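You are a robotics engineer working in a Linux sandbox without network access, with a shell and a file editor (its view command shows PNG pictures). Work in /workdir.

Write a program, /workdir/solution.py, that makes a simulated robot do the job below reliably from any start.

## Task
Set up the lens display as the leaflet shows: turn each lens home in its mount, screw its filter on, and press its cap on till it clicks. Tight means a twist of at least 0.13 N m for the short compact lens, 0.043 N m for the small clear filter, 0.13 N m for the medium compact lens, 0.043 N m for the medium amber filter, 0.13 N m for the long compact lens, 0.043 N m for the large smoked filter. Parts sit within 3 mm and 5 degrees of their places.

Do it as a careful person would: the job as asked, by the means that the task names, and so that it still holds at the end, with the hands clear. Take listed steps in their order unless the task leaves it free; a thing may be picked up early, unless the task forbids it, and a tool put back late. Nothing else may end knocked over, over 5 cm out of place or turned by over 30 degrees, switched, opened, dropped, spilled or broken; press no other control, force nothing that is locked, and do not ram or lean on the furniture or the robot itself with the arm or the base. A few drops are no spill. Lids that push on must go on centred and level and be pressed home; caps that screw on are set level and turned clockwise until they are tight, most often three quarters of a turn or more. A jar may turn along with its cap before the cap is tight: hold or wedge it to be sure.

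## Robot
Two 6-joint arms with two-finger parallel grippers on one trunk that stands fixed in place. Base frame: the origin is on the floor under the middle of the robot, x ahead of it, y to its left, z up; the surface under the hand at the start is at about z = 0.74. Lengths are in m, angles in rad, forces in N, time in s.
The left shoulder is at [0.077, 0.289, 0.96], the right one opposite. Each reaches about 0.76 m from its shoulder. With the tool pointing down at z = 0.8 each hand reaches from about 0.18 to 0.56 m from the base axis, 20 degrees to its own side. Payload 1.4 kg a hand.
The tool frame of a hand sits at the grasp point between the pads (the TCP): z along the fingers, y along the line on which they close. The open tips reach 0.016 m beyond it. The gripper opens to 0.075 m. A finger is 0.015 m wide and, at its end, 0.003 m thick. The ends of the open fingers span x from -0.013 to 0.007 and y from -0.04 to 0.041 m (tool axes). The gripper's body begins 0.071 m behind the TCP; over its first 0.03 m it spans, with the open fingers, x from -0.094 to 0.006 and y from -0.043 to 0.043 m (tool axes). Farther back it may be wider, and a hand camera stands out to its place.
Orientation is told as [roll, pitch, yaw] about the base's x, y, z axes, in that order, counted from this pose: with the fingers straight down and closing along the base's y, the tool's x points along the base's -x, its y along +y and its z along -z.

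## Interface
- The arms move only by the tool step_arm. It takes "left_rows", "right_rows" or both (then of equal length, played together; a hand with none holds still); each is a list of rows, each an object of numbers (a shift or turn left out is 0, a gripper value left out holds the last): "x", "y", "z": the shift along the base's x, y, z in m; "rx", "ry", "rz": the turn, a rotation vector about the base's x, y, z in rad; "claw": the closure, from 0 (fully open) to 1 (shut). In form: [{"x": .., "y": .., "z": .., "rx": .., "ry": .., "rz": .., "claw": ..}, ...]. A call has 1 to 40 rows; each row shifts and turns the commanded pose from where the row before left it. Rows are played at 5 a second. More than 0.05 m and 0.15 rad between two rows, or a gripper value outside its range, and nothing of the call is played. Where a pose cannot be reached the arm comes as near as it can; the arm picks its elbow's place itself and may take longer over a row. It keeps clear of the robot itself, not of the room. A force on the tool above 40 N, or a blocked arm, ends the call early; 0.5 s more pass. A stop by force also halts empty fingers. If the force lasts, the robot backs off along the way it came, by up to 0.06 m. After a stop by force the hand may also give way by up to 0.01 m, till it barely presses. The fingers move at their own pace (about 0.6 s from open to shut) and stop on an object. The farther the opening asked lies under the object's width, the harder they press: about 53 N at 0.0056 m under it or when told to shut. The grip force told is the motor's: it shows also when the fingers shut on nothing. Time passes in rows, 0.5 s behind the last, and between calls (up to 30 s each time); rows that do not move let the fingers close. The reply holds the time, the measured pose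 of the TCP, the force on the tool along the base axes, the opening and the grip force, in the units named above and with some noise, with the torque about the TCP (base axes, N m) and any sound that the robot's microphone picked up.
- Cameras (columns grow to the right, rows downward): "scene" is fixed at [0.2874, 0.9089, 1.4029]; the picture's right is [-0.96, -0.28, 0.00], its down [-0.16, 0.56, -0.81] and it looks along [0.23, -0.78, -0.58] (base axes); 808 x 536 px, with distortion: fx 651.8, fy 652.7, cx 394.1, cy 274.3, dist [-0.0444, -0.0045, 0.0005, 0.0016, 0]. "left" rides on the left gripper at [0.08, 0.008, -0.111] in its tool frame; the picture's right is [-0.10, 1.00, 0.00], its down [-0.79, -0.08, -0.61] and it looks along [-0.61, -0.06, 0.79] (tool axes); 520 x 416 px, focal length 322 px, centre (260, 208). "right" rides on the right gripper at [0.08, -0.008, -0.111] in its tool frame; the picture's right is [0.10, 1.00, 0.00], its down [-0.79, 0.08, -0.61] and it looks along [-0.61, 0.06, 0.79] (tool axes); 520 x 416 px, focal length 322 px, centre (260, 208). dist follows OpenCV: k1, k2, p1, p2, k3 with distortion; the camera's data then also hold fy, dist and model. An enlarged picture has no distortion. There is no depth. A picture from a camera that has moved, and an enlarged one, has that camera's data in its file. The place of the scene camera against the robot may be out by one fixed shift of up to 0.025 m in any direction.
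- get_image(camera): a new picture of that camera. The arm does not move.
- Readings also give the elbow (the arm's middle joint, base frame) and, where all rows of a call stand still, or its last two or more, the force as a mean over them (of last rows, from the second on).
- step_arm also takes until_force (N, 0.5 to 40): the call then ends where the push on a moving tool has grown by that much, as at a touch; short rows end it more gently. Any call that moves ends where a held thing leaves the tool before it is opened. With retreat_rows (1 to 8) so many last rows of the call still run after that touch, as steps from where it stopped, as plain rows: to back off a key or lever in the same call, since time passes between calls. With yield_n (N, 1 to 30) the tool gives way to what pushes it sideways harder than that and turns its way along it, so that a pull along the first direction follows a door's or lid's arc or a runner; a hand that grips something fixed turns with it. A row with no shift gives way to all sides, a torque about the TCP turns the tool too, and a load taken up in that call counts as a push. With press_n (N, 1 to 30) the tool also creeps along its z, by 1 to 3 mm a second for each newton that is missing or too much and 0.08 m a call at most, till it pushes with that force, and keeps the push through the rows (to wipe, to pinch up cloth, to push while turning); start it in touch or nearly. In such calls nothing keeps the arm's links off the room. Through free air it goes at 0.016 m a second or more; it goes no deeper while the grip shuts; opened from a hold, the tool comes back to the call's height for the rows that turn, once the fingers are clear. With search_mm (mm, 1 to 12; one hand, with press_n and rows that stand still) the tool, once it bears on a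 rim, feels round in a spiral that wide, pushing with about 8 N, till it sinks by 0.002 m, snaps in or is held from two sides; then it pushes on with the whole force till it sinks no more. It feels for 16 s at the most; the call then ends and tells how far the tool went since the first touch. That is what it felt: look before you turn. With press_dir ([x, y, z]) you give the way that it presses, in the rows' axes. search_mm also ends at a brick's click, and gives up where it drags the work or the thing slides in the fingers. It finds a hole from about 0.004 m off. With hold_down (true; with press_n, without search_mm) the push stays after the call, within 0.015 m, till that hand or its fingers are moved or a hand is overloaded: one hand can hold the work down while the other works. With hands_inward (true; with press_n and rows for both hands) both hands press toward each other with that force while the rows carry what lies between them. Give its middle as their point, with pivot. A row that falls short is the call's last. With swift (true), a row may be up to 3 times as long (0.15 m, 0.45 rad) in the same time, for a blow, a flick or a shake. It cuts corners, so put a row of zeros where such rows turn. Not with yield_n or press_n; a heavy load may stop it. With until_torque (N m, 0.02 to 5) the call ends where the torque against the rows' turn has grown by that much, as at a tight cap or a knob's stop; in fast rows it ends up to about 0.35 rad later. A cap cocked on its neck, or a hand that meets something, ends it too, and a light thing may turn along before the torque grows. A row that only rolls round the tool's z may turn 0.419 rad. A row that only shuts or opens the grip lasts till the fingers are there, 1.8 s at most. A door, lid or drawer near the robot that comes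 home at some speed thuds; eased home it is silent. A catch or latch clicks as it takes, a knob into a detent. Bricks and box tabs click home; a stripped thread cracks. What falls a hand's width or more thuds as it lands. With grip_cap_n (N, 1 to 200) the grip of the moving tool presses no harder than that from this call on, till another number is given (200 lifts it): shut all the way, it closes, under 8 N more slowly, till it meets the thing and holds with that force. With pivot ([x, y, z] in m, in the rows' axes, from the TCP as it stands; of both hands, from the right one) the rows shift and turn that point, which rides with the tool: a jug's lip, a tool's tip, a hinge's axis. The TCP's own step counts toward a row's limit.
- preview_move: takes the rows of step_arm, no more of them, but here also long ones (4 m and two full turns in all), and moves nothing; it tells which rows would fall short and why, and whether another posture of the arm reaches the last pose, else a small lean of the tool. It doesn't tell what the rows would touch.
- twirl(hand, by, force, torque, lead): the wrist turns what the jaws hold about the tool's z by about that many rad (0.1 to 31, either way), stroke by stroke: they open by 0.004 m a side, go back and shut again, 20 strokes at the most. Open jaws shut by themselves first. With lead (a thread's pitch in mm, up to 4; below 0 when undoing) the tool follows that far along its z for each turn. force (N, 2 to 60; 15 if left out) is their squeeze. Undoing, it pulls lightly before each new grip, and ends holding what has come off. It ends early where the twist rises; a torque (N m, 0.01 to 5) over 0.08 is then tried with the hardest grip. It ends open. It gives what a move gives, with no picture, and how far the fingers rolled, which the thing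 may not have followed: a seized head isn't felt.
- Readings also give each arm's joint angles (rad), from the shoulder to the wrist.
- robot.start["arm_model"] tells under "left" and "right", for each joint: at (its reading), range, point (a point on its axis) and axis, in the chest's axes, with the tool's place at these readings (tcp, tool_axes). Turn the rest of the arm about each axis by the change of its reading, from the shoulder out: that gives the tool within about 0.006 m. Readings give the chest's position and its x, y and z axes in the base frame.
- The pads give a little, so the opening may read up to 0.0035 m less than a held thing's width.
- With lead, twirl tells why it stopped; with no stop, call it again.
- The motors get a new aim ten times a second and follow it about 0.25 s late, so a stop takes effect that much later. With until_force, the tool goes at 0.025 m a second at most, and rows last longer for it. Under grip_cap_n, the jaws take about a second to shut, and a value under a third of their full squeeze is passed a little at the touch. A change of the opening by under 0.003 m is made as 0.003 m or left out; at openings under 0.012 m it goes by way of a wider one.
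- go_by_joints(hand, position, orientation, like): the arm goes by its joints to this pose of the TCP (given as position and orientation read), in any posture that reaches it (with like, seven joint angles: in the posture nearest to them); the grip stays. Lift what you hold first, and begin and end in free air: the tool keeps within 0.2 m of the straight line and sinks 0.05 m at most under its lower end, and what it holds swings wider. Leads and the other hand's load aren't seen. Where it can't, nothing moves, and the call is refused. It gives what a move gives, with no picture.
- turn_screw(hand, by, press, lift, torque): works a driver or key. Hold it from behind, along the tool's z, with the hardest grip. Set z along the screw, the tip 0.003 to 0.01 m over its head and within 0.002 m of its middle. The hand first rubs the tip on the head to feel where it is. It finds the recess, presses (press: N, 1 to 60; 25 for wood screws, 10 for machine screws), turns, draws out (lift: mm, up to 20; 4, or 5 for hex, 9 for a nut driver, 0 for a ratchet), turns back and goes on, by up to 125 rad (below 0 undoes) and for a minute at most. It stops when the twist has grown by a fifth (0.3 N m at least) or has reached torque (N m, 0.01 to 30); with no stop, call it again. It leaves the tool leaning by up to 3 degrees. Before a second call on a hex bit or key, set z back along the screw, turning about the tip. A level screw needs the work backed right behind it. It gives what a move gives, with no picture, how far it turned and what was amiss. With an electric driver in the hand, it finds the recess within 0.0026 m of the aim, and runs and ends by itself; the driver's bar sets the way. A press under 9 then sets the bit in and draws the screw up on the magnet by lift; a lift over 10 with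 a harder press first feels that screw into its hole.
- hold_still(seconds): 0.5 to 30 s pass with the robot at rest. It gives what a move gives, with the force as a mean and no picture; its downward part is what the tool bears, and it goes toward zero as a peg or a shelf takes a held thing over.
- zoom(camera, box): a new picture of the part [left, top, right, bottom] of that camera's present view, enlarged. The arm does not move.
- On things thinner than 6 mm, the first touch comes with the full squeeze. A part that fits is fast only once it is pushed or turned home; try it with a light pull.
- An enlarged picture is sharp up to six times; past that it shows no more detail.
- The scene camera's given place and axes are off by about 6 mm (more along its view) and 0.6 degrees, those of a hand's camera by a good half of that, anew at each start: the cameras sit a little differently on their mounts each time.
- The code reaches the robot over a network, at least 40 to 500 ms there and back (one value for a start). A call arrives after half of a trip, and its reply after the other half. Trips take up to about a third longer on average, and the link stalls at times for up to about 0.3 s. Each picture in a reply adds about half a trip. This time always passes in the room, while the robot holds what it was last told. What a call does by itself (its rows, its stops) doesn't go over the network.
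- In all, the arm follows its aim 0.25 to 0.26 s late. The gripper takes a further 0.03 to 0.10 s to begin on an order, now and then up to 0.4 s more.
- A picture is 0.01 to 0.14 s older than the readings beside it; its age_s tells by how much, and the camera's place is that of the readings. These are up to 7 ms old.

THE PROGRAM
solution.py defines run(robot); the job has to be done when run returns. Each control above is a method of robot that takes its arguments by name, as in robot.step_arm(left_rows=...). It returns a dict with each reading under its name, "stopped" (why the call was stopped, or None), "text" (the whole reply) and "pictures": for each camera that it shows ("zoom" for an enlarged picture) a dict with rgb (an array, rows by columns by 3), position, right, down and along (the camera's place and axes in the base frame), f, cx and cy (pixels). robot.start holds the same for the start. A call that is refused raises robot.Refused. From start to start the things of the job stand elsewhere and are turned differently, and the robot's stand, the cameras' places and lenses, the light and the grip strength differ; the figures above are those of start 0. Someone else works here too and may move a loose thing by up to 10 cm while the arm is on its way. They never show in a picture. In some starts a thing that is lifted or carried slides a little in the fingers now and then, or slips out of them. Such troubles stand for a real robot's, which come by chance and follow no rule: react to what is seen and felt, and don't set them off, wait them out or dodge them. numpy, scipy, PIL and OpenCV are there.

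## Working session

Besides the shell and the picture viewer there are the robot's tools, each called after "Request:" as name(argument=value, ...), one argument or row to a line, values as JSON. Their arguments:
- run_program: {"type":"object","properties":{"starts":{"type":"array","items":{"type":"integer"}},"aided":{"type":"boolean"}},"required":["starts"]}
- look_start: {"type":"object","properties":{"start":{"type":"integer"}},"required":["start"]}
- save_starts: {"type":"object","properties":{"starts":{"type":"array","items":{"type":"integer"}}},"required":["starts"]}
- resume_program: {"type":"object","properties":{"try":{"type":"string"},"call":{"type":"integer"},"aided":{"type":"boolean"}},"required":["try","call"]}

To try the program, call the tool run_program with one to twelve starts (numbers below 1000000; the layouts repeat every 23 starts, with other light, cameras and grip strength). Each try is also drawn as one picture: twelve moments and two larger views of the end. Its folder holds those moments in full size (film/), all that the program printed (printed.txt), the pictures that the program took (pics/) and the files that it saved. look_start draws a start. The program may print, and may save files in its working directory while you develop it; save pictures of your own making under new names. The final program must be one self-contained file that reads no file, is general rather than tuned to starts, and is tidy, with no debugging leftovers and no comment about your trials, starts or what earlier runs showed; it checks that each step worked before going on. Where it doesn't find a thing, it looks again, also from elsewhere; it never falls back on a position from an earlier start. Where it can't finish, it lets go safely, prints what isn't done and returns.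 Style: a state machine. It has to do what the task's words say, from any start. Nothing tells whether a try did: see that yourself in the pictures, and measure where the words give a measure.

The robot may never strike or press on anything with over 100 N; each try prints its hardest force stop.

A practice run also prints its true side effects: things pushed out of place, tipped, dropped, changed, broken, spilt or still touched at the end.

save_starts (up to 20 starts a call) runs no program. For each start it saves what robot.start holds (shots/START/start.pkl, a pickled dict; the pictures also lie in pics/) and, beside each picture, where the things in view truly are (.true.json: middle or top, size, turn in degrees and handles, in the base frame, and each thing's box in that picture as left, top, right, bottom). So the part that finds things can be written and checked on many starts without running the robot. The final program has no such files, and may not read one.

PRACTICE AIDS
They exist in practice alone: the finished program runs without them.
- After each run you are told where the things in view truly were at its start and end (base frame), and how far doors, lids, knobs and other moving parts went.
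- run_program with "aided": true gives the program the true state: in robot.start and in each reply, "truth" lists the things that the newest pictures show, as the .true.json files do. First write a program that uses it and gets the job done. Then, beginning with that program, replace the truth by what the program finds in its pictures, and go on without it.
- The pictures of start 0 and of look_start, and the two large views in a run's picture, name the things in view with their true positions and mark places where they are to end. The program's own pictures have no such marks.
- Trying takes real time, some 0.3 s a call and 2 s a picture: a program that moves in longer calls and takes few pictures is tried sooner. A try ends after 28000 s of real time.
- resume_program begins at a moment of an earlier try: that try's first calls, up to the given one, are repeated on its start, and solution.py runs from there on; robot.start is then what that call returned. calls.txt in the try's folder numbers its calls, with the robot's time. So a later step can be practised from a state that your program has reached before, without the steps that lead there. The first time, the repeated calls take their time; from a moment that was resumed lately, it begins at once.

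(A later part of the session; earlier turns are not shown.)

```bash
cd /workdir/src; cat p7*.py | head -c 29000
```

```text
# ---------------------------------------------------------------------------------------------------------------
# The job, as a state machine
# ---------------------------------------------------------------------------------------------------------------

LOOKOUTS = {"left": ((0.3, 0.05), (-0.5, 0.05), (-0.65, 0.5), (-0.1, 0.5), (0.45, 0.5)),
            "right": ((-0.2, 0.0), (0.3, 0.0), (0.0, 0.35), (0.6, 0.35))}
RAIL_VIEWS = ((0.28, -0.2, 0.9), (0.3, 0.4, 0.0), (0.33, 0.1, 0.4), (0.28, -0.2, -0.9))
FINGER_BOX = [110, 110, 410, 350]
FINE = (0.003, 0.002, 0.001, 0.0007)
SETBACKS, WELL_SEATED = 10, 0.72
TURNING_GRIP, CARRYING_GRIP = 20, 32
FIRM_TWIST = 0.22
HELD_FORCES, FINGERTIP_FORCES, SNAPS = (7, 10, 13), (10, 14, 18, 22), ("snap", "click")
SEEK = np.array([[0, 0, 0], [0, 0, 0], [-1, 0, 0], [1, 0, 0], [0, 0, 0], [0, 1, 0], [0, -1, 0], [-1.6, 0, 0]]) * 0.0016


def lookout(hand, heading, lean):
    return Pose(SHOULDER[hand] + turn(UP, heading) @ [0.24, 0, 0.02], tool_axes(heading, lean))


def levelled(pose):
    return Pose([*pose.p[:2], TABLE], turn(UP, math.atan2(pose.R[1, 0], pose.R[0, 0])))


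def merit(fit):
    return fit.share() ** 2 * math.sqrt(fit.count())


def between_pads(hold):
    """The pose of a part in the tool's frame once the pads have centred and squared it."""
    pivot = hold @ (UP * -(hold.p @ hold.axis))
    hold = hold.turned(swing(hold.axis, unit(hold.axis * [1, 0, 1])), about=pivot)
    return Pose(hold.p * [1, 0, 1], hold.R)


def rail_sights(rail, pictures):
    """What `calibrate_joints` needs, from those of the pictures that show all three mounts."""
    for arm, q, picture in pictures:
        view = arm.view_of(picture, q, OPEN)
        found = find_rail(view, rail)
        if found and found[1] == rail.colours:
            fit = fit_pose([view], rail, found[0].pose, FINE[1:], (0.05, 0.05, 0.05, 0.2, 0.2, 0.2))
            if min(fit.count(colour) for colour in rail.colours) > 20:
                covariance = 4 * np.linalg.inv(fit.information + np.eye(6)) + np.diag(np.repeat([0.001, 0.003], 3) ** 2)
                yield arm, q, arm.pose_at(q).inverse() @ fit.pose, covariance


class Job:
    """Each state is a method that does one step, checks it, and gives the next state."""

    def __init__(self, robot):
        self.robot = robot
        self.arms = [Arm(robot, hand) for hand in SIDE]
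        self.rail, self.parts = make_things()
        self.waiting = list(self.parts)
        self.arm = self.part = self.move = self.clutter = None
        self.pictures, self.failures = [], []
        self.setbacks = self.moves = self.tries = 0
        self.display_lost = False

    def run(self):
        state = self.survey
        while state:
            try:
                state = state()
            except (Trouble, self.robot.Refused) as trouble:
                print(f"{self.part.name if self.part else 'looking round'}: {trouble}")
                self.setbacks += 1
                state = self.recover if self.setbacks < SETBACKS + 5 else None
        undone = [part.name for part in self.parts if not part.done]
        print("Not done: " + ", ".join(undone) if undone else "The lens display is set up.")

    # What is known

    def placed(self):
        """The parts whose places are known, brought up to date."""
        for part in self.parts:
            if part.seated and isinstance(part, Disc):
                part.pose = part.seat()
        if self.arm and self.arm.held and not self.arm.held.seated:
            self.arm.held.pose = self.arm.pose @ self.arm.hold
        return [part for part in self.parts if part.pose is not None]

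    def things(self):
        """All that the hand has to keep clear of."""
        known = [thing for thing in (self.rail, *self.placed()) if thing.pose is not None and thing is not self.arm.held]
        return [*known, self.clutter] if self.clutter else known

    def free(self):
        """The spots of bare table that nothing has come to since."""
        spots = self.clutter.spots
        return spots[np.all([thing.distance(spots + UP * 0.01) > 0.055 for thing in self.things()], 0)]

    def seat_shape(self):
        """The thing that shows where the part's seat is: its lens once that is mounted, else the rail."""
        return self.part.lens() if self.part.lens().seated else self.rail

    def covers(self, shape):
        """The things that may hide the shape's edges."""
        others = [part for part in self.placed()
                  if part is not shape and not (isinstance(shape, Lens) and part in shape.riders())]
        if isinstance(shape, Lens) and shape.lifted:
            others.append(Bore(self.rail.mount(shape.colour)))
        return others

    def survey_views(self):
        return [arm.view_of(picture, q, OPEN) for arm, q, picture in self.pictures]

    # Moving and looking

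    def use(self, arm):
        """Makes this arm the working one, with the other out of its way."""
        if arm is not self.arm:
            self.arm, = (other for other in self.arms if other is not arm)
            self.park()
            self.arm = arm

    def nearest_arm(self, point):
        return min(self.arms, key=lambda arm: length(point - SHOULDER[arm.hand]))

    def park(self):
        self.go(lookout(self.arm.hand, -0.85 * SIDE[self.arm.hand], 0), OPEN)

    def go(self, tool, gap=None):
        self.arm.travel(tool, [Table, Leaflet, *self.things()], gap)

    def view_from_afar(self, point, distance, lean=0.1, sideways=0.0):
        """Goes where the camera shows the point; tells whether the arm can."""
        tool = vantage(self.arm, point, self.things(), distance, lean, sideways)
        if tool is not None:
            self.go(tool, None if self.arm.held else OPEN)
        return tool is not None

    def keep_picture(self):
        """Takes a picture that is put to use once the arm is calibrated."""
        self.arm.rest()
        self.pictures.append((self.arm, self.arm.q, self.arm.picture()))

    def scene_view(self):
        self.park()
        height, width = self.robot.start["pictures"]["scene"]["rgb"].shape[:2]
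        picture = self.robot.zoom(camera="scene", box=[0, 0, width, height])["pictures"]["zoom"]
        return View(picture, camera_of(picture), white_of(picture["rgb"]))

    def views_all_round(self):
        for arm in sorted(self.arms, key=lambda arm: arm is not self.arm):
            self.use(arm)
            for heading, lean in LOOKOUTS[arm.hand]:
                self.go(lookout(arm.hand, heading, lean), OPEN)
                yield arm.look()
        yield self.scene_view()

    def search(self, views, wanted):
        """Gives the wanted parts the poses at which the views show them best, and the others of them none."""
        for part in wanted:
            part.pose = None
        for kind in (Lens, Disc):
            sought, others, found = [part for part in wanted if isinstance(part, kind)], self.placed(), []
            for view in views if sought else ():
                if kind is Lens:
                    fits = [(lens, match_lens(view, lens, pixel, others))
                            for lens in sought for pixel in band_pixels(view, lens, self.rail, others)]
                    found += [(lens, fit) for lens, fit in fits if lens.matches(fit)]
                else:
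                    loose = [part for part in self.parts if isinstance(part, Disc) and part not in others]
                    found += [(disc, fit) for disc, fit in find_discs(view, loose, others) if disc in sought
                              and min(length(fit.pose.p - self.rail.mount(c).p) for c in self.rail.colours) > 0.025]
            for part, fit in sorted(found, key=lambda item: -merit(item[1])):
                if part.pose is None and all(other.distance(fit.pose.p) > 0.005 for other in self.placed()):
                    part.pose = fit.pose

    def look_over(self, place):
        """Looks for the part round this place, from two sides; tells whether it is there."""
        place = np.minimum(place, [np.inf, np.inf, TABLE + 0.04])
        self.use(self.nearest_arm(place))
        for wish in ((0.22, 0.1, 0.0), (0.3, 0.2, 0.6)):
            if self.view_from_afar(place, *wish):
                self.search([self.arm.look(place + spokes(8) * 0.13)], [self.part])
                if self.part.pose is not None:
                    return True
        return False

    def match(self, view, shape, guess, reach, spread, tilts=(np.zeros(3),)):
        """The best fit of the shape within about `reach` of the guess, which may also be tilted in these ways."""
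        others, ray = self.covers(shape), unit(guess.p - view.camera.p)
        depths = (0, -0.008, 0.008, -0.016, 0.016)[:1 if reach < 0.01 else 3 if len(tilts) > 1 else 5]
        starts = [slide(view, shape, guess.shifted(ray * depth).turned(tilt), reach, others)[1]
                  for depth in depths for tilt in tilts]
        return max((fit_pose([view], shape, start, FINE, spread, others, guess) for start in starts),
                   key=lambda fit: fit.strength)

    def sight(self, part, reach):
        """Looks at a loose part from close by and corrects its pose; tells whether it is there."""
        view = self.arm.look(part.pose @ part.hull(), reach + 0.006)
        guess = squared(part.pose)
        tilt = 0.02 if isinstance(part, Disc) and guess.axis[2] == 1 else 0.15
        fit = self.match(view, part, guess, reach, np.array([0.012, 0.012, 0.012, tilt, tilt, 0.15]))
        if part.matches(fit):
            part.pose = fit.pose
        return part.matches(fit)

    def view_seat(self, margin):
        """An enlarged view of the lens that the part belongs on, or of its bare mount."""
        lens = self.part.lens()
        points = (lens.pose if lens.seated else lens.seat()) @ (lens.hull() * [1.2, 1.2, 1])
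        if not lens.seated:
            points = points[points[:, 2] < TABLE + 0.03]
        return self.arm.look(np.concatenate([points, self.part.seat() @ (SPOKES * self.part.radius)]), margin)

    def match_seat(self, view, reach):
        shape, give = self.seat_shape(), 0.008 if reach > 0.01 else 0.002
        return self.match(view, shape, shape.pose, reach, np.array([give, give, give, 0.01, 0.01, 0.02]))

    def sight_seat(self, reach, least=0.0):
        """Corrects the place of the display from a close look at the part's seat; tells whether that is there."""
        shape, lens = self.seat_shape(), self.part.lens()
        fit = self.match_seat(self.view_seat(reach + 0.004), reach)
        if not shape.matches(fit) or fit.share() < least:
            return False
        near = shape.pose.inverse() @ (lens.pose.p if lens.seated else self.rail.mount(lens.colour).p)
        shift = fit.pose @ near - shape.pose @ near
        for thing in (self.rail, *(part for part in self.parts if part.seated)):
            thing.pose = thing.pose.shifted(shift)
        return True

    def close_in(self, goal):
        """Goes to goal(), a pose near the seat, and looks again till a look hardly changes where the seat is."""
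        for _ in range(4):
            before = self.part.seat().p
            self.arm.line(goal(), pace=0.008)
            if not (self.sight_seat(0.004) or self.sight_seat(0.025)):
                raise Trouble("its seat does not show from close by")
            if length(self.part.seat().p - before) < 0.004:
                return

    def sight_held(self):
        """Corrects the pose of the part in the hand, which may have slid or swivelled on the pads."""
        arm, part = self.arm, self.part
        self.check_hold()
        axes = np.kron(np.eye(2), arm.pose.R)
        for reach, give, swivels in ((0.005, 0.002, (0, -3, 3)), (0.028, 0.015, (0, -4, 4, -12, 12, -24, 24))):
            guess = arm.pose @ arm.hold
            view = arm.look(guess @ part.hull(), reach + 0.003)
            spread = axes @ np.diag(np.square([give, 0.0005, give, 0.01, 20 * give, 0.01])) @ axes.T
            fit = self.match(view, part, guess, reach, spread, np.outer(swivels, arm.pose.R[:, 1]) * DEG)
            if part.matches(fit):
                arm.hold = arm.pose.inverse() @ fit.pose
                return True
        return False

    def sits(self):
        """Whether the part shows on its seat: a lens true in its mount, a disc in the outline of its lens."""
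        part, shares = self.part, []
        if isinstance(part, Lens):
            return self.sight_seat(0.02, WELL_SEATED)
        if not self.sight_seat(0.02):
            return False
        view = self.view_seat(0.008)
        for part.seated, part.pose in ((False, None), (True, part.seat())):
            shares.append(self.match_seat(view, 0.003).share())
        return shares[1] > shares[0]

    # Holding a part

    def gripped(self):
        """How much wider than the part the thing between the fingers is."""
        return self.arm.gap - 2 * self.part.radius

    def holds(self):
        return -0.0045 < self.gripped() < 0.003

    def check_hold(self):
        if not self.holds():
            raise Trouble("it is not in the fingers")

    def release(self):
        arm = self.arm
        arm.press(wrench(), rows=1)
        arm.set_gap(opening(self.part))
        arm.held, self.part.lifted = None, False
        arm.line(arm.pose.shifted(arm.pose.axis * -BACK_OFF + UP * 0.01))

    def putting(self, tools):
        return handling(self.arm, self.part, tools, apart_from(self.things(), self.part))

    def can_put(self, place):
        """Whether the hand, turned as little as may be, can put the held part in this place."""
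        return np.isfinite(self.putting(self.arm.placing(place)[None])[0])

    def tool_at(self, place):
        """The easiest tool pose that puts the held part in this place."""
        tools = place @ Pose(R=turn(UP, HEADINGS)) @ self.arm.hold.inverse()
        cost = self.putting(tools)
        if not np.isfinite(cost.min()):
            raise Trouble("the way it sits in the hand, it can't be put there")
        return tools[cost.argmin()]

    def beside(self, tool, shifts, room):
        """The pose shifted by these lengths away from the camera, where the arm and the held part have the room."""
        arm, things, shifts = self.arm, self.things(), np.array(shifts)
        tools = tool.shifted(np.outer(shifts, unit((tool.R @ -arm.mount.p) * [1, 1, 0])))
        clear = arm.clearances(tools, arm.gap, things, arm.hold @ arm.held.hull())[0].min(-1)
        cost = strain(arm, tools, arm.gap, things)
        return tools[(shifts == 0) | (cost < cost[shifts == 0] + 0.6) & (clear > room)]

    def hover(self):
        """Carries the part above its seat and, if there is room, beyond it, so that it shows clear of the seat."""
        self.go(self.beside(self.tool_at(self.part.seat()).shifted(UP * HOVER), (0.035, 0.02, 0), 0.015)[0])

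    def over_seat(self, offset):
        """The tool pose that has the held part this far off its seat, or one beside it that shows the seat better."""
        arm, part, shape = self.arm, self.part, self.seat_shape()
        tools = self.beside(arm.placing(part.seat()).shifted(offset), np.array([0, 1, -1, 2, -2, 3, -3]) * 0.008, 0.006)
        others, counts = self.covers(shape), []
        for tool in tools:
            view, part.pose = arm.outlook(arm.joints(tool)), tool @ arm.hold
            seen = [edges.seen_in(view, shape.pose, others)[0] for edges in shape.edges(shape.pose.inverse() @ view.camera.p)]
            counts.append((length((shape.pose @ np.concatenate(seen) - part.seat().p)[:, :2]) < 0.04).sum())
        return tools[np.argmax(np.array(counts) >= 0.7 * max(counts))]

    # Working on a seated part

    def approach(self):
        """Brings the open fingers round the seated part; gives the grips for a stroke on it."""
        part = self.part
        arm, grips = plan_stroke(self.arms, part, self.things())
        self.use(arm)
        tool = Pose(part.pose.p) @ grips[0]
        self.go(tool.shifted(tool.axis * -BACK_OFF), opening(part))
        if not self.sight_seat(0.02, 0.6):
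            raise Trouble("it is not to be seen on its seat")
        self.close_in(lambda: (Pose(part.pose.p) @ grips[0]).shifted(UP * 0.006))
        return grips

    def regrip(self, grip):
        """Closes the fingers on the seated part; gives by how much they had to be raised to get it alone."""
        arm, part, raised = self.arm, self.part, 0
        for _ in range(4):
            arm.settle((Pose(part.pose.p) @ grip).shifted(UP * raised), 0.0014, 0.0008)
            arm.set_gap(0, TURNING_GRIP)
            if -0.003 < self.gripped() < 0.0008:
                return raised
            raised += 0.0015 * np.sign(self.gripped())
            arm.set_gap(opening(part))
        raise Trouble("the fingers do not get a hold of it on its seat")

    def stroke(self, grips):
        """Turns the part through the grips; gives how many it passed and whether it met a firm stop.

        Where the twist rises the hand goes on by two grips: only at a firm stop does the twist last.
        """
        arm, push = self.arm, wrench(UP * -3.5)
        path, last, passed, firm = Pose(self.part.pose.p) @ grips, len(grips.p) - 1, 0, False
        arm.press(push)
        while passed < last and not firm:
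            arm.follow(path[passed + 1:], push, until_torque=self.part.twist)
            passed = max(passed, length(path.gap_to(arm.pose)[:, 3:]).argmin())
            if passed < last:
                arm.follow(path[passed + 1:passed + 3], push)
                passed = min(passed + 2, last)
            firm = arm.twist > FIRM_TWIST
        return passed, firm

    def shift_grip(self, grips):
        """Opens the fingers and takes them round the part through the grips."""
        self.arm.press(wrench(), rows=1)
        self.arm.set_gap(opening(self.part))
        self.arm.follow((Pose(self.part.pose.p) @ grips[(len(grips.p) - 1) % 2::2]).shifted(UP * 0.001))

    def press_cap(self, forces):
        """Presses harder step by step till the cap is heard to snap in, and once more to be sure that it is home."""
        arm, place = self.arm, self.arm.pose
        for force in forces:
            snapped = arm.sound in SNAPS
            if arm.press(wrench(UP * -force), at=place) or snapped:
                break
        arm.press(wrench(), rows=2)

    # States: getting to know the table

    def survey(self):
        for arm in self.arms:
            arm.sync()
        self.pictures = []
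        for arm in self.arms:
            self.use(arm)
            fingers = []
            for heading, lean in LOOKOUTS[arm.hand]:
                self.go(lookout(arm.hand, heading, lean), OPEN)
                self.keep_picture()
                if lean < 0.1:
                    fingers.append(arm.picture(FINGER_BOX))
            arm.white = np.median([white_of(picture["rgb"]) for owner, _, picture in self.pictures if owner is arm], 0)
            calibrate_camera(arm, fingers)
        return self.calibrate

    def calibrate(self):
        rail = self.rail
        found = [find_rail(view, rail) for view in self.survey_views()]
        found = [item for item in found if item] or [find_rail(self.scene_view(), rail)]
        if found[0] is None:
            raise Trouble("the rail is not to be seen")
        fit, rail.colours = max(found, key=lambda item: item[0].count())
        rail.pose = levelled(fit.pose)
        for arm in reversed(self.arms):
            self.use(arm)
            for wish in RAIL_VIEWS:
                if self.view_from_afar(rail.pose.p, *wish):
                    self.keep_picture()
        calibrate_joints(self.arms, rail, list(rail_sights(rail, self.pictures)))
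        views = self.survey_views()
        self.clutter = Clutter(views)
        self.search(views, self.parts)
        return self.next_part

    def find_display(self):
        """Looks for the rail, which is not where it was, and moves what is known of it and its lenses there."""
        rail = self.rail
        self.use(self.nearest_arm(rail.pose.p))
        nearby = (self.arm.look() for wish in RAIL_VIEWS if self.view_from_afar(rail.pose.p, *wish))
        for view in itertools.chain(nearby, self.views_all_round()):
            found = find_rail(view, Rail())
            if found:
                rail.pose, rail.colours = levelled(found[0].pose), found[1]
                for lens in self.parts[:3]:
                    if lens.seated:
                        lens.pose = lens.seat()
                break
        self.display_lost = False
        return self.find

    # States: fetching a part

    def next_part(self):
        while self.waiting:
            self.part, self.failures = self.waiting.pop(0), []
            self.setbacks = self.moves = self.tries = 0
            if isinstance(self.part, Lens):
                return self.find
            if self.part.base.done:
                return self.find if self.part.pose is None else self.plan
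        self.part = None
        return self.finish

    def find(self):
        part = self.part
        if part.pose is not None and self.look_over(part.middle):
            return self.plan
        for view in self.views_all_round():
            self.search([view], [part])
            if part.pose is not None and self.look_over(part.middle):
                return self.plan
        self.setbacks += 2
        raise Trouble("it is not to be seen")

    def plan(self):
        part = self.part
        self.moves += 1
        if self.moves > 30:
            self.setbacks = max(self.setbacks, SETBACKS)
            raise Trouble("it gets no nearer to its seat")
        self.move = plan_move(self.arms, part, self.free(), self.things(), self.failures)
        far = min(length((part.middle - shoulder)[:2]) for shoulder in SHOULDER.values()) > 0.6
        if isinstance(part, Lens) and abs(part.pose.axis[2]) < 0.3 and far and not (self.move and self.move.cost < 9):
            return self.roll
        if self.move is None:
            part.pose, place = None, part.middle
            self.look_over(place)
            raise Trouble("no arm can take it where it is")
        return self.pick

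    def roll(self):
        """Rolls a lens that lies too far out to be gripped a little nearer, under the fingertips."""
        lens = self.part
        self.use(self.nearest_arm(lens.middle))
        arm = self.arm
        tool, _ = plan_roll(arm, lens, self.things())
        self.go(tool.shifted(tool.axis * -0.02 + UP * 0.03), 0.05)
        if not self.sight(lens, 0.025):
            return self.find
        tool, way = plan_roll(arm, lens, self.things())
        arm.set_gap(0.004)
        arm.line(tool.shifted(UP * 0.012))
        arm.settle(tool.shifted(UP * 0.008), 0.003, 0.005)
        arm.lower(tool, 2.5)
        arm.line(arm.pose.shifted(way), pace=0.003, load=arm.load)
        arm.line(arm.pose.shifted(UP * 0.04), pace=0.008)
        lens.pose = lens.pose.shifted(way / 2)
        return self.plan

    def pick(self):
        self.use(self.move.arm)
        arm, part, planned = self.arm, self.part, squared(self.part.pose)
        tool = planned @ self.move.grip
        self.go(tool.shifted(tool.axis * -BACK_OFF), opening(part))
        if not self.sight(part, 0.025):
            return self.find

        def grasp():
            return Pose(part.pose.p, rot(swing(planned.axis, squared(part.pose).axis)) @ planned.R) @ self.move.grip

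        change, tool = tool.gap_to(grasp()), grasp()
        if length(change[:3]) > 0.02 or length(change[3:]) > 10 * DEG or any(arm.within_reach(tool) != arm.joints(tool)):
            return self.plan
        arm.line(tool.shifted(tool.axis * -0.035))
        arm.settle(tool.shifted(tool.axis * -0.035), 0.003, 0.005)
        arm.line(tool.shifted(UP * 0.003), pace=0.008)
        if not (self.sight(part, 0.006) or self.sight(part, 0.02)):
            raise Trouble("it is not between the fingers")
        arm.settle(grasp(), *((0.0015, 0.0008) if isinstance(part, Disc) else (0.002, 0.002)))
        arm.set_gap(0, CARRYING_GRIP)
        self.check_hold()
        arm.held, arm.hold = part, between_pads(arm.pose.inverse() @ grasp() @ self.move.grip.inverse())
        part.lifted, part.turned = True, 0
        arm.line(arm.pose.shifted(UP * HOVER), pace=0.008)
        self.check_hold()
        return self.insert if self.move.place is None else self.carry

    def carry(self):
        self.go(self.tool_at(self.move.place).shifted(UP * HOVER))
        self.sight_held()
        return self.set_down if self.can_put(self.move.place) else self.put_aside

    def set_down(self):
        arm, part, place = self.arm, self.part, self.move.place
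        arm.line(arm.placing(place).shifted(UP * 0.012))
        arm.lower(arm.placing(place).shifted(UP * 0.003), 2)
        self.check_hold()
        part.pose = pointing((arm.pose @ arm.hold).p, place.axis)
        self.release()
        if self.setbacks >= SETBACKS:
            return self.next_part
        return self.find_display if self.display_lost else self.plan

    # States: fitting a part

    def insert(self):
        """Lowers the part into its seat. After a miss it aims a little to one side, then to another."""
        arm, part = self.arm, self.part
        self.hover()
        if not self.sight_held():
            raise Trouble("it is not to be seen in the hand")
        if (arm.hold.inverse() @ Fingers(arm.gap).points())[:, 2].min() < 0.0005 - part.height:
            raise Trouble("it sits too deep between the fingers")
        if not self.can_put(part.seat()):
            self.hover()
        aside = turn(UP, math.atan2(*(arm.pose.R @ -arm.mount.p)[1::-1])) @ SEEK[self.tries % len(SEEK)]
        foot, rim = UP * -part.height, aside + UP * (part.slack + part.entry)
        arm.line(self.over_seat(rim + UP * 0.028))
        self.check_hold()
        if not self.sight_seat(0.025):
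            self.display_lost = True
            raise Trouble("its seat is not to be seen")
        self.tries += 1
        self.close_in(lambda: self.over_seat(rim + UP * 0.009))
        tool = arm.placing(part.seat())
        arm.line(tool.shifted(rim + UP * 0.003), pace=0.003)
        arm.settle(tool.shifted(rim + UP * 0.002), 0.0007, 0.0015, arm.hold @ foot)
        arm.sound = None
        arm.lower(tool.shifted(aside + UP * part.slack), 4)
        self.check_hold()
        miss = arm.pose @ arm.hold @ foot - part.seat() @ foot - UP * part.slack
        if arm.sound not in SNAPS and not (-0.007 < miss[2] < part.proud and length(miss[:2]) < 0.0035):
            return self.withdraw
        part.pose, part.seated = part.seat(), True
        if isinstance(part, Cap):
            return self.press_on
        self.release()
        return self.tighten

    def withdraw(self):
        self.arm.line(self.arm.pose.shifted(UP * 0.025), pace=0.005)
        if self.tries % 4 == 0:
            raise Trouble("it does not go into its seat")
        return self.insert

    def tighten(self):
        """Turns the part, stroke by stroke, to a firm stop that a short second stroke bears out."""
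        part, grips = self.part, self.approach()
        limit, was_firm = part.turned + part.most_turn, False
        while part.turned < limit:
            grips = grips.shifted(UP * self.regrip(grips[0]))
            passed, firm = self.stroke(grips[:5] if was_firm else grips)
            part.turned += max(passed - 4 * firm, 0) * STROKE_STEP
            if firm and was_firm:
                if part.turned < part.least_turn:
                    raise Trouble("it sticks before it is home")
                part.done = True
                self.release()
                return self.next_part
            was_firm = firm
            self.shift_grip(grips[passed::-1])
        self.setbacks += 3
        raise Trouble("it does not come tight")

    def press_on(self):
        """Presses the cap on while it is still held."""
        self.press_cap(HELD_FORCES)
        self.release()
        self.part.done = self.arm.sound in SNAPS
        return self.next_part if self.part.done else self.inspect

    def centre(self):
        """Sets a loose cap true on its filter by shutting the fingers on both together, from two sides."""
        grips = self.approach()[:19].shifted(UP * -self.part.rise)
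        self.arm.sound = None
        self.regrip(grips[0])
        self.shift_grip(grips)
        self.regrip(grips[-1])
        self.release()
        return self.push_home

    def push_home(self):
        """Presses on the middle of the cap with the fingertips."""
        arm, cap = self.arm, self.part
        tool = Pose(cap.pose.p - arm.pose.R @ [0.004, 0, Fingers.TIP], arm.pose.R)
        arm.set_gap(0.014)
        arm.line(tool.shifted(UP * 0.012))
        arm.settle(tool.shifted(UP * 0.009), 0.002, 0.002)
        arm.lower(tool.shifted(UP * 0.003), 4)
        if arm.pose.p[2] > tool.p[2] - 0.005:
            self.press_cap(FINGERTIP_FORCES)
        arm.line(arm.pose.
```

```bash
cd /workdir/src; sed -n '/def push_home/,$p' p7*.py; cat p6*.py
```

```text
    def push_home(self):
        """Presses on the middle of the cap with the fingertips."""
        arm, cap = self.arm, self.part
        tool = Pose(cap.pose.p - arm.pose.R @ [0.004, 0, Fingers.TIP], arm.pose.R)
        arm.set_gap(0.014)
        arm.line(tool.shifted(UP * 0.012))
        arm.settle(tool.shifted(UP * 0.009), 0.002, 0.002)
        arm.lower(tool.shifted(UP * 0.003), 4)
        if arm.pose.p[2] > tool.p[2] - 0.005:
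            self.press_cap(FINGERTIP_FORCES)
        arm.line(arm.pose.shifted(UP * 0.03), pace=0.008)
        if arm.sound not in SNAPS:
            raise Trouble("it does not click")
        cap.done = True
        return self.next_part

    # States: getting out of trouble, and the end

    def recover(self):
        arm, part = self.arm, self.part
        if part is None:
            return self.survey if self.waiting and self.setbacks < 3 else None
        self.failures.append(arm.pose)
        if arm.held and not part.seated and self.holds():
            arm.line(arm.pose.shifted(UP * 0.03))
            return self.put_aside if self.setbacks < SETBACKS + 2 else self.let_go
        self.placed()
        self.release()
        if self.setbacks >= SETBACKS:
            return self.next_part
        near_seat = part.pose is not None and length(part.pose.p - part.seat().p) < 0.07
        return self.inspect if near_seat else self.find

    def put_aside(self):
        """Takes the held part to an easy place nearby, going by the planned grip if the one seen allows none."""
        arm, part, spots = self.arm, self.part, self.free()
        if not len(spots):
            return self.let_go
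        axes = [UP, *spokes(8)] if isinstance(part, Lens) else [UP]
        places = resting(part, spots[np.argsort(length(spots - arm.pose.p))[:24]], axes)
        for arm.hold in (arm.hold, self.move.grip.inverse()):
            tools = places[:, None] @ Pose(R=turn(UP, HEADINGS)) @ arm.hold.inverse()
            cost = handling(arm, part, tools, self.things())
            cost += (3 * length(places.p - arm.pose.p) - 3 * DETOUR * places.axis[:, 2])[:, None]
            if np.isfinite(cost.min()):
                place, heading = np.unravel_index(cost.argmin(), cost.shape)
                self.move.place = places[place]
                self.go(tools[place, heading].shifted(UP * HOVER))
                return self.set_down
        return self.let_go

    def let_go(self):
        """Lowers the held part onto whatever is under it and opens the fingers."""
        arm, height = self.arm, math.inf
        while height - arm.pose.p[2] > 0.015:
            height = arm.pose.p[2]
            arm.lower(arm.pose, 2)
        self.placed()
        self.release()
        return self.next_part if self.setbacks >= SETBACKS else self.find

    def inspect(self):
        """Looks whether the part is on its seat, rests awry on it, or is gone.

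        One that is there but will neither turn nor click is now and then taken off to be put on anew.
        """
        part = self.part
        self.use(self.nearest_arm(part.seat().p))
        part.pose, part.seated = part.seat(), True
        there = self.view_from_afar(part.pose.p - UP * 0.02, 0.2, 0.35) and self.sits()
        part.seated = False
        if not (there or self.sight(part, 0.02)):
            return self.find
        engaged = part.turned > 0 and length(part.pose.p - part.seat().p) < 0.005
        if not engaged and (not there or self.setbacks % 3 == 2):
            return self.plan
        part.pose, part.seated = part.seat(), True
        return self.centre if isinstance(part, Cap) else self.tighten

    def finish(self):
        self.park()
        return None


def run(robot):
    Job(robot).run()


# ---------------------------------------------------------------------------------------------------------------
# Choosing the arm, the grasp and the way
# ---------------------------------------------------------------------------------------------------------------

HEADINGS = np.arange(36) * 10 * DEG
BACK_OFF, HOVER = 0.045, 0.05
DETOUR = 1.0
STROKE_STEP = 5 * DEG


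def upright(pose):
    return pose.axis[2] > math.cos(30 * DEG)


def squared(pose):
    """The pose of a round part without its turn about its own axis, and level if it nearly is."""
    return pointing(pose.p, UP if pose.axis[2] > math.cos(7 * DEG) else pose.axis)


def opening(part):
    return min(2 * part.radius + 0.02, OPEN)


def strain(arm, tools, gap, things, least_bend=0.3):
    """How awkward each tool pose is for the arm: 0 is easy, infinite will not do."""
    q = arm.joints(tools)
    room = np.minimum(q - JOINT_LOW, JOINT_HIGH - q)
    cost = (lack(room[..., [0, 1, 3, 4]].min(-1), 0.05, 0.3) + lack(room[..., 5], 0.08, 0.4)
            + 1.5 * lack(room[..., 2], least_bend, 0.8) + 0.1 * q[..., 5] ** 2 + 0.2 * (q[..., 4] - math.pi / 2) ** 2)
    usable, obstacles = np.isfinite(cost), [Table, Leaflet, *things]
    fingers, body = arm.clearances(tools[usable], gap, obstacles)
    cost[usable] += sum(thing.penalty(*distances) for thing, *distances in zip(obstacles, fingers.T, body.T))
    return cost


def handling(arm, part, tools, things):
    """The strain of taking or releasing the part with these tool poses, with the ways there and away."""
    cost = strain(arm, tools, opening(part), things)
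    usable = np.isfinite(cost)
    for way in (tools[usable].axis * -BACK_OFF, UP * HOVER):
        cost[usable] += 0.3 * strain(arm, tools[usable].shifted(way), opening(part), things, least_bend=0.15)
    return cost


class Grips:
    """Ways to hold a part: pairs of lean and depth, each at any heading."""

    def __init__(self, part, leans, depths, cost):
        self.part, (leans, depths) = part, grid(leans * DEG, depths)
        self.poses = part.grip(HEADINGS, leans[:, None], depths[:, None])
        self.leans, self.depths, self.cost = leans, depths, cost(leans, depths)

    def costs(self, arm, places, things, wanted=True):
        """The cost for each place of the part, each grip and each heading; only for the wanted grips."""
        wanted = np.broadcast_to(wanted, self.leans.shape)
        tools = Pose(places.p[..., None, None, :], places.R[..., None, None, :, :]) @ self.poses[wanted]
        cost = np.full(places.p.shape[:-1] + self.poses.p.shape[:-1], np.inf)
        if wanted.any():
            cost[..., wanted, :] = handling(arm, self.part, tools, things)
        return cost


def grips_from_above(part):
    if isinstance(part, Disc):
        return Grips(part, np.arange(0, 46, 5), [part.bite], lambda lean, depth: 1.5 * lean ** 2)
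    return Grips(part, np.arange(0, 67, 4), [part.bite, 0.009, 0.008],
                 lambda lean, depth: lean ** 2 + 100 * (part.bite - depth) + (depth < 0.009))


def grips_from_aside(lens):
    return Grips(lens, np.arange(-140, 141, 10), lens.height * np.array([0.3, 0.5, 0.7]),
                 lambda lean, depth: 20 * (depth / lens.height - 0.5) ** 2)


class Move:
    """Take the part with this arm and grip and put it in this place on the table; with no place, on its seat."""

    def __init__(self, cost, arm, grip, place):
        self.cost, self.arm, self.grip, self.place = cost, arm, grip, place


def resting(part, spots, axes):
    """Poses of the part on the table, with its middle over each of the spots and its axis each of these ways."""
    poses = [pointing((spot + axis * part.height / 2) * [1, 1, 0] + UP * part.resting_height(axis), axis)
             for spot in spots for axis in axes]
    return Pose([pose.p for pose in poses], [pose.R for pose in poses])


def apart_from(things, part):
    """The things, without the part and what it is to sit on."""
    stack = [part]
    while isinstance(stack[-1].base, Part):
        stack.append(stack[-1].base)
    return [thing for thing in things if thing not in stack]


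def plan_move(arms, part, spots, things, failures):
    """The first move of the easiest way to the seat: straight there, by way of a standing place on the table,
    or, for a lens that points the wrong way, by way of a lying place too. None if there is no way.

    Grasps near the tool poses in `failures` are shunned.
    """
    pose, things = squared(part.pose), [thing for thing in things if thing is not part]
    last = grips_from_above(part)
    first = last if upright(pose) or isinstance(part, Disc) else grips_from_aside(part)
    gaps = [(pose @ first.poses).gap_to(failure) for failure in failures]
    shunned = sum((length(gap[..., :3]) < 0.05) & (length(gap[..., 3:]) < 12 * DEG) for gap in gaps)
    take = {arm: first.costs(arm, pose, things) + first.cost[:, None] + shunned for arm in arms}
    usable = {arm: np.isfinite(take[arm].min(-1)) for arm in arms}
    takers = [arm for arm in arms if usable[arm].any()]
    seat = {arm: last.costs(arm, part.seat(), apart_from(things, part), last.leans < 46 * DEG).min(-1) + last.cost
            for arm in arms}
    moves = []

    def consider(arm, onward, places=None):
        cost = take[arm].min(-1) + onward
        if np.isfinite(cost.min()):
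            place, grip = np.unravel_index(cost.argmin(), cost.shape)
            moves.append(Move(cost.min(), arm, first.poses[grip, take[arm][grip].argmin()],
                              None if places is None else places[place]))

    def putting(arm, grips, places, wanted):
        return grips.costs(arm, places, things, wanted).min(-1) + grips.cost + length(places.p - pose.p)[:, None]

    for arm in takers if first is last else ():
        consider(arm, seat[arm][None])
    if not takers or not len(spots) or any(move.cost < 2 * DETOUR for move in moves):
        return min(moves, key=lambda move: move.cost, default=None)

    standing = resting(part, spots, [UP])
    from_standing = DETOUR + length(standing.p - part.seat().p) + np.min(
        [(putting(arm, last, standing, np.isfinite(seat[arm])) + seat[arm]).min(-1) for arm in arms], 0)
    for arm in takers:
        consider(arm, putting(arm, first, standing, usable[arm]) + from_standing[:, None], standing)

    for arm in takers if first is not last and not any(move.cost < 6 * DETOUR for move in moves) else ():
        handy = spots[np.argsort(np.abs(length(spots - SHOULDER[arm.hand]) - 0.48) + 0.2 * length(spots - pose.p))[:4]]
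        lying, raising = resting(part, handy, spokes(8)), np.abs(first.leans) < 61 * DEG
        raised = (putting(arm, first, standing, raising) + from_standing[:, None]).min(0)
        at_lying = putting(arm, first, lying, usable[arm] | raising)
        consider(arm, at_lying + (at_lying + raised).min(-1, keepdims=True) + DETOUR, lying)
    return min(moves, key=lambda move: move.cost, default=None)


def plan_stroke(arms, part, things):
    """The arm and its grips, from start to end, for a long and easy clockwise stroke on the seated part."""
    strokes = []
    for arm, lean in itertools.product(arms, np.arange(0, 46, 5) * DEG):
        headings = arm.heading_to(part.pose.p) + np.arange(22, -23, -1) * STROKE_STEP
        grips = part.grip(headings, lean, part.bite)
        cost = strain(arm, Pose(part.pose.p) @ grips, opening(part), apart_from(things, part), least_bend=0.35)
        for start in range(len(headings) - 1):
            total = np.maximum.accumulate(cost[start:])[1:] + 1.5 / (headings[start] - headings[start + 1:])
            strokes.append((total.min() + 1.5 * lean ** 2, arm, grips[start:start + total.argmin() + 2]))
    cost, arm, grips = min(strokes, key=lambda stroke: stroke[0])
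    if not np.isfinite(cost):
        raise Trouble("no arm can turn it where it sits")
    return arm, grips


def plan_roll(arm, lens, things):
    """The pose of the shut fingers on top of a lying lens, and the level way that rolls it towards the arm."""
    way = unit(np.cross(lens.pose.axis, UP))
    way *= np.sign(way @ (SHOULDER[arm.hand] - lens.middle))
    over, along, heading, lean, roll = grid(np.array([30, 20, 10, 0]) * DEG, [-0.012, 0, 0.012], [-0.2, 0, 0.2],
                                            np.arange(40, 91, 5) * DEG, np.array([-90, 0, 90]) * DEG)
    tips = (lens.middle + np.outer(along, lens.pose.axis)
            + (lens.radius + 0.003) * (np.outer(np.cos(over), UP) - np.outer(np.sin(over), way)))
    R = tool_axes(arm.heading_to(lens.middle) + heading, lean) @ turn(UP, roll)
    tools = Pose(tips - R @ UP * Fingers.TIP, R)
    cost = strain(arm, tools, 0, [thing for thing in things if thing is not lens]) - 3 * over + 20 * np.abs(along) + lean
    if not np.isfinite(cost.min()):
        raise Trouble("it lies out of reach")
    best = cost.argmin()
    return tools[best], way * lens.radius * (over[best] + math.sin(over[best]) + 0.5)


def vantage(arm, point, things, distance, lean=0.1, sideways=0.0):
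    """A tool pose, near the wished one, from which the hand's camera shows the point clear of the fingers."""
    far, leans, turns = grid(distance + np.array([-0.03, 0, 0.03, 0.06, 0.1, 0.15, 0.22]), np.arange(-0.4, 0.95, 0.1),
                             sideways + np.arange(-0.6, 0.61, 0.2))
    R = tool_axes(arm.heading_to(point) + turns, leans)
    tools = Pose(point - R @ [-0.37, 0, 0.93] * far[:, None] - R @ arm.mount.p, R)
    cost = (strain(arm, tools, OPEN, things, least_bend=0.35) + lack(tools.p[:, 2], TABLE + 0.11, TABLE + 0.12)
            + 4 * np.abs(far - distance) + np.abs(leans - lean) + 0.6 * np.abs(turns - sideways))
    return tools[cost.argmin()] if np.isfinite(cost.min()) else None
```

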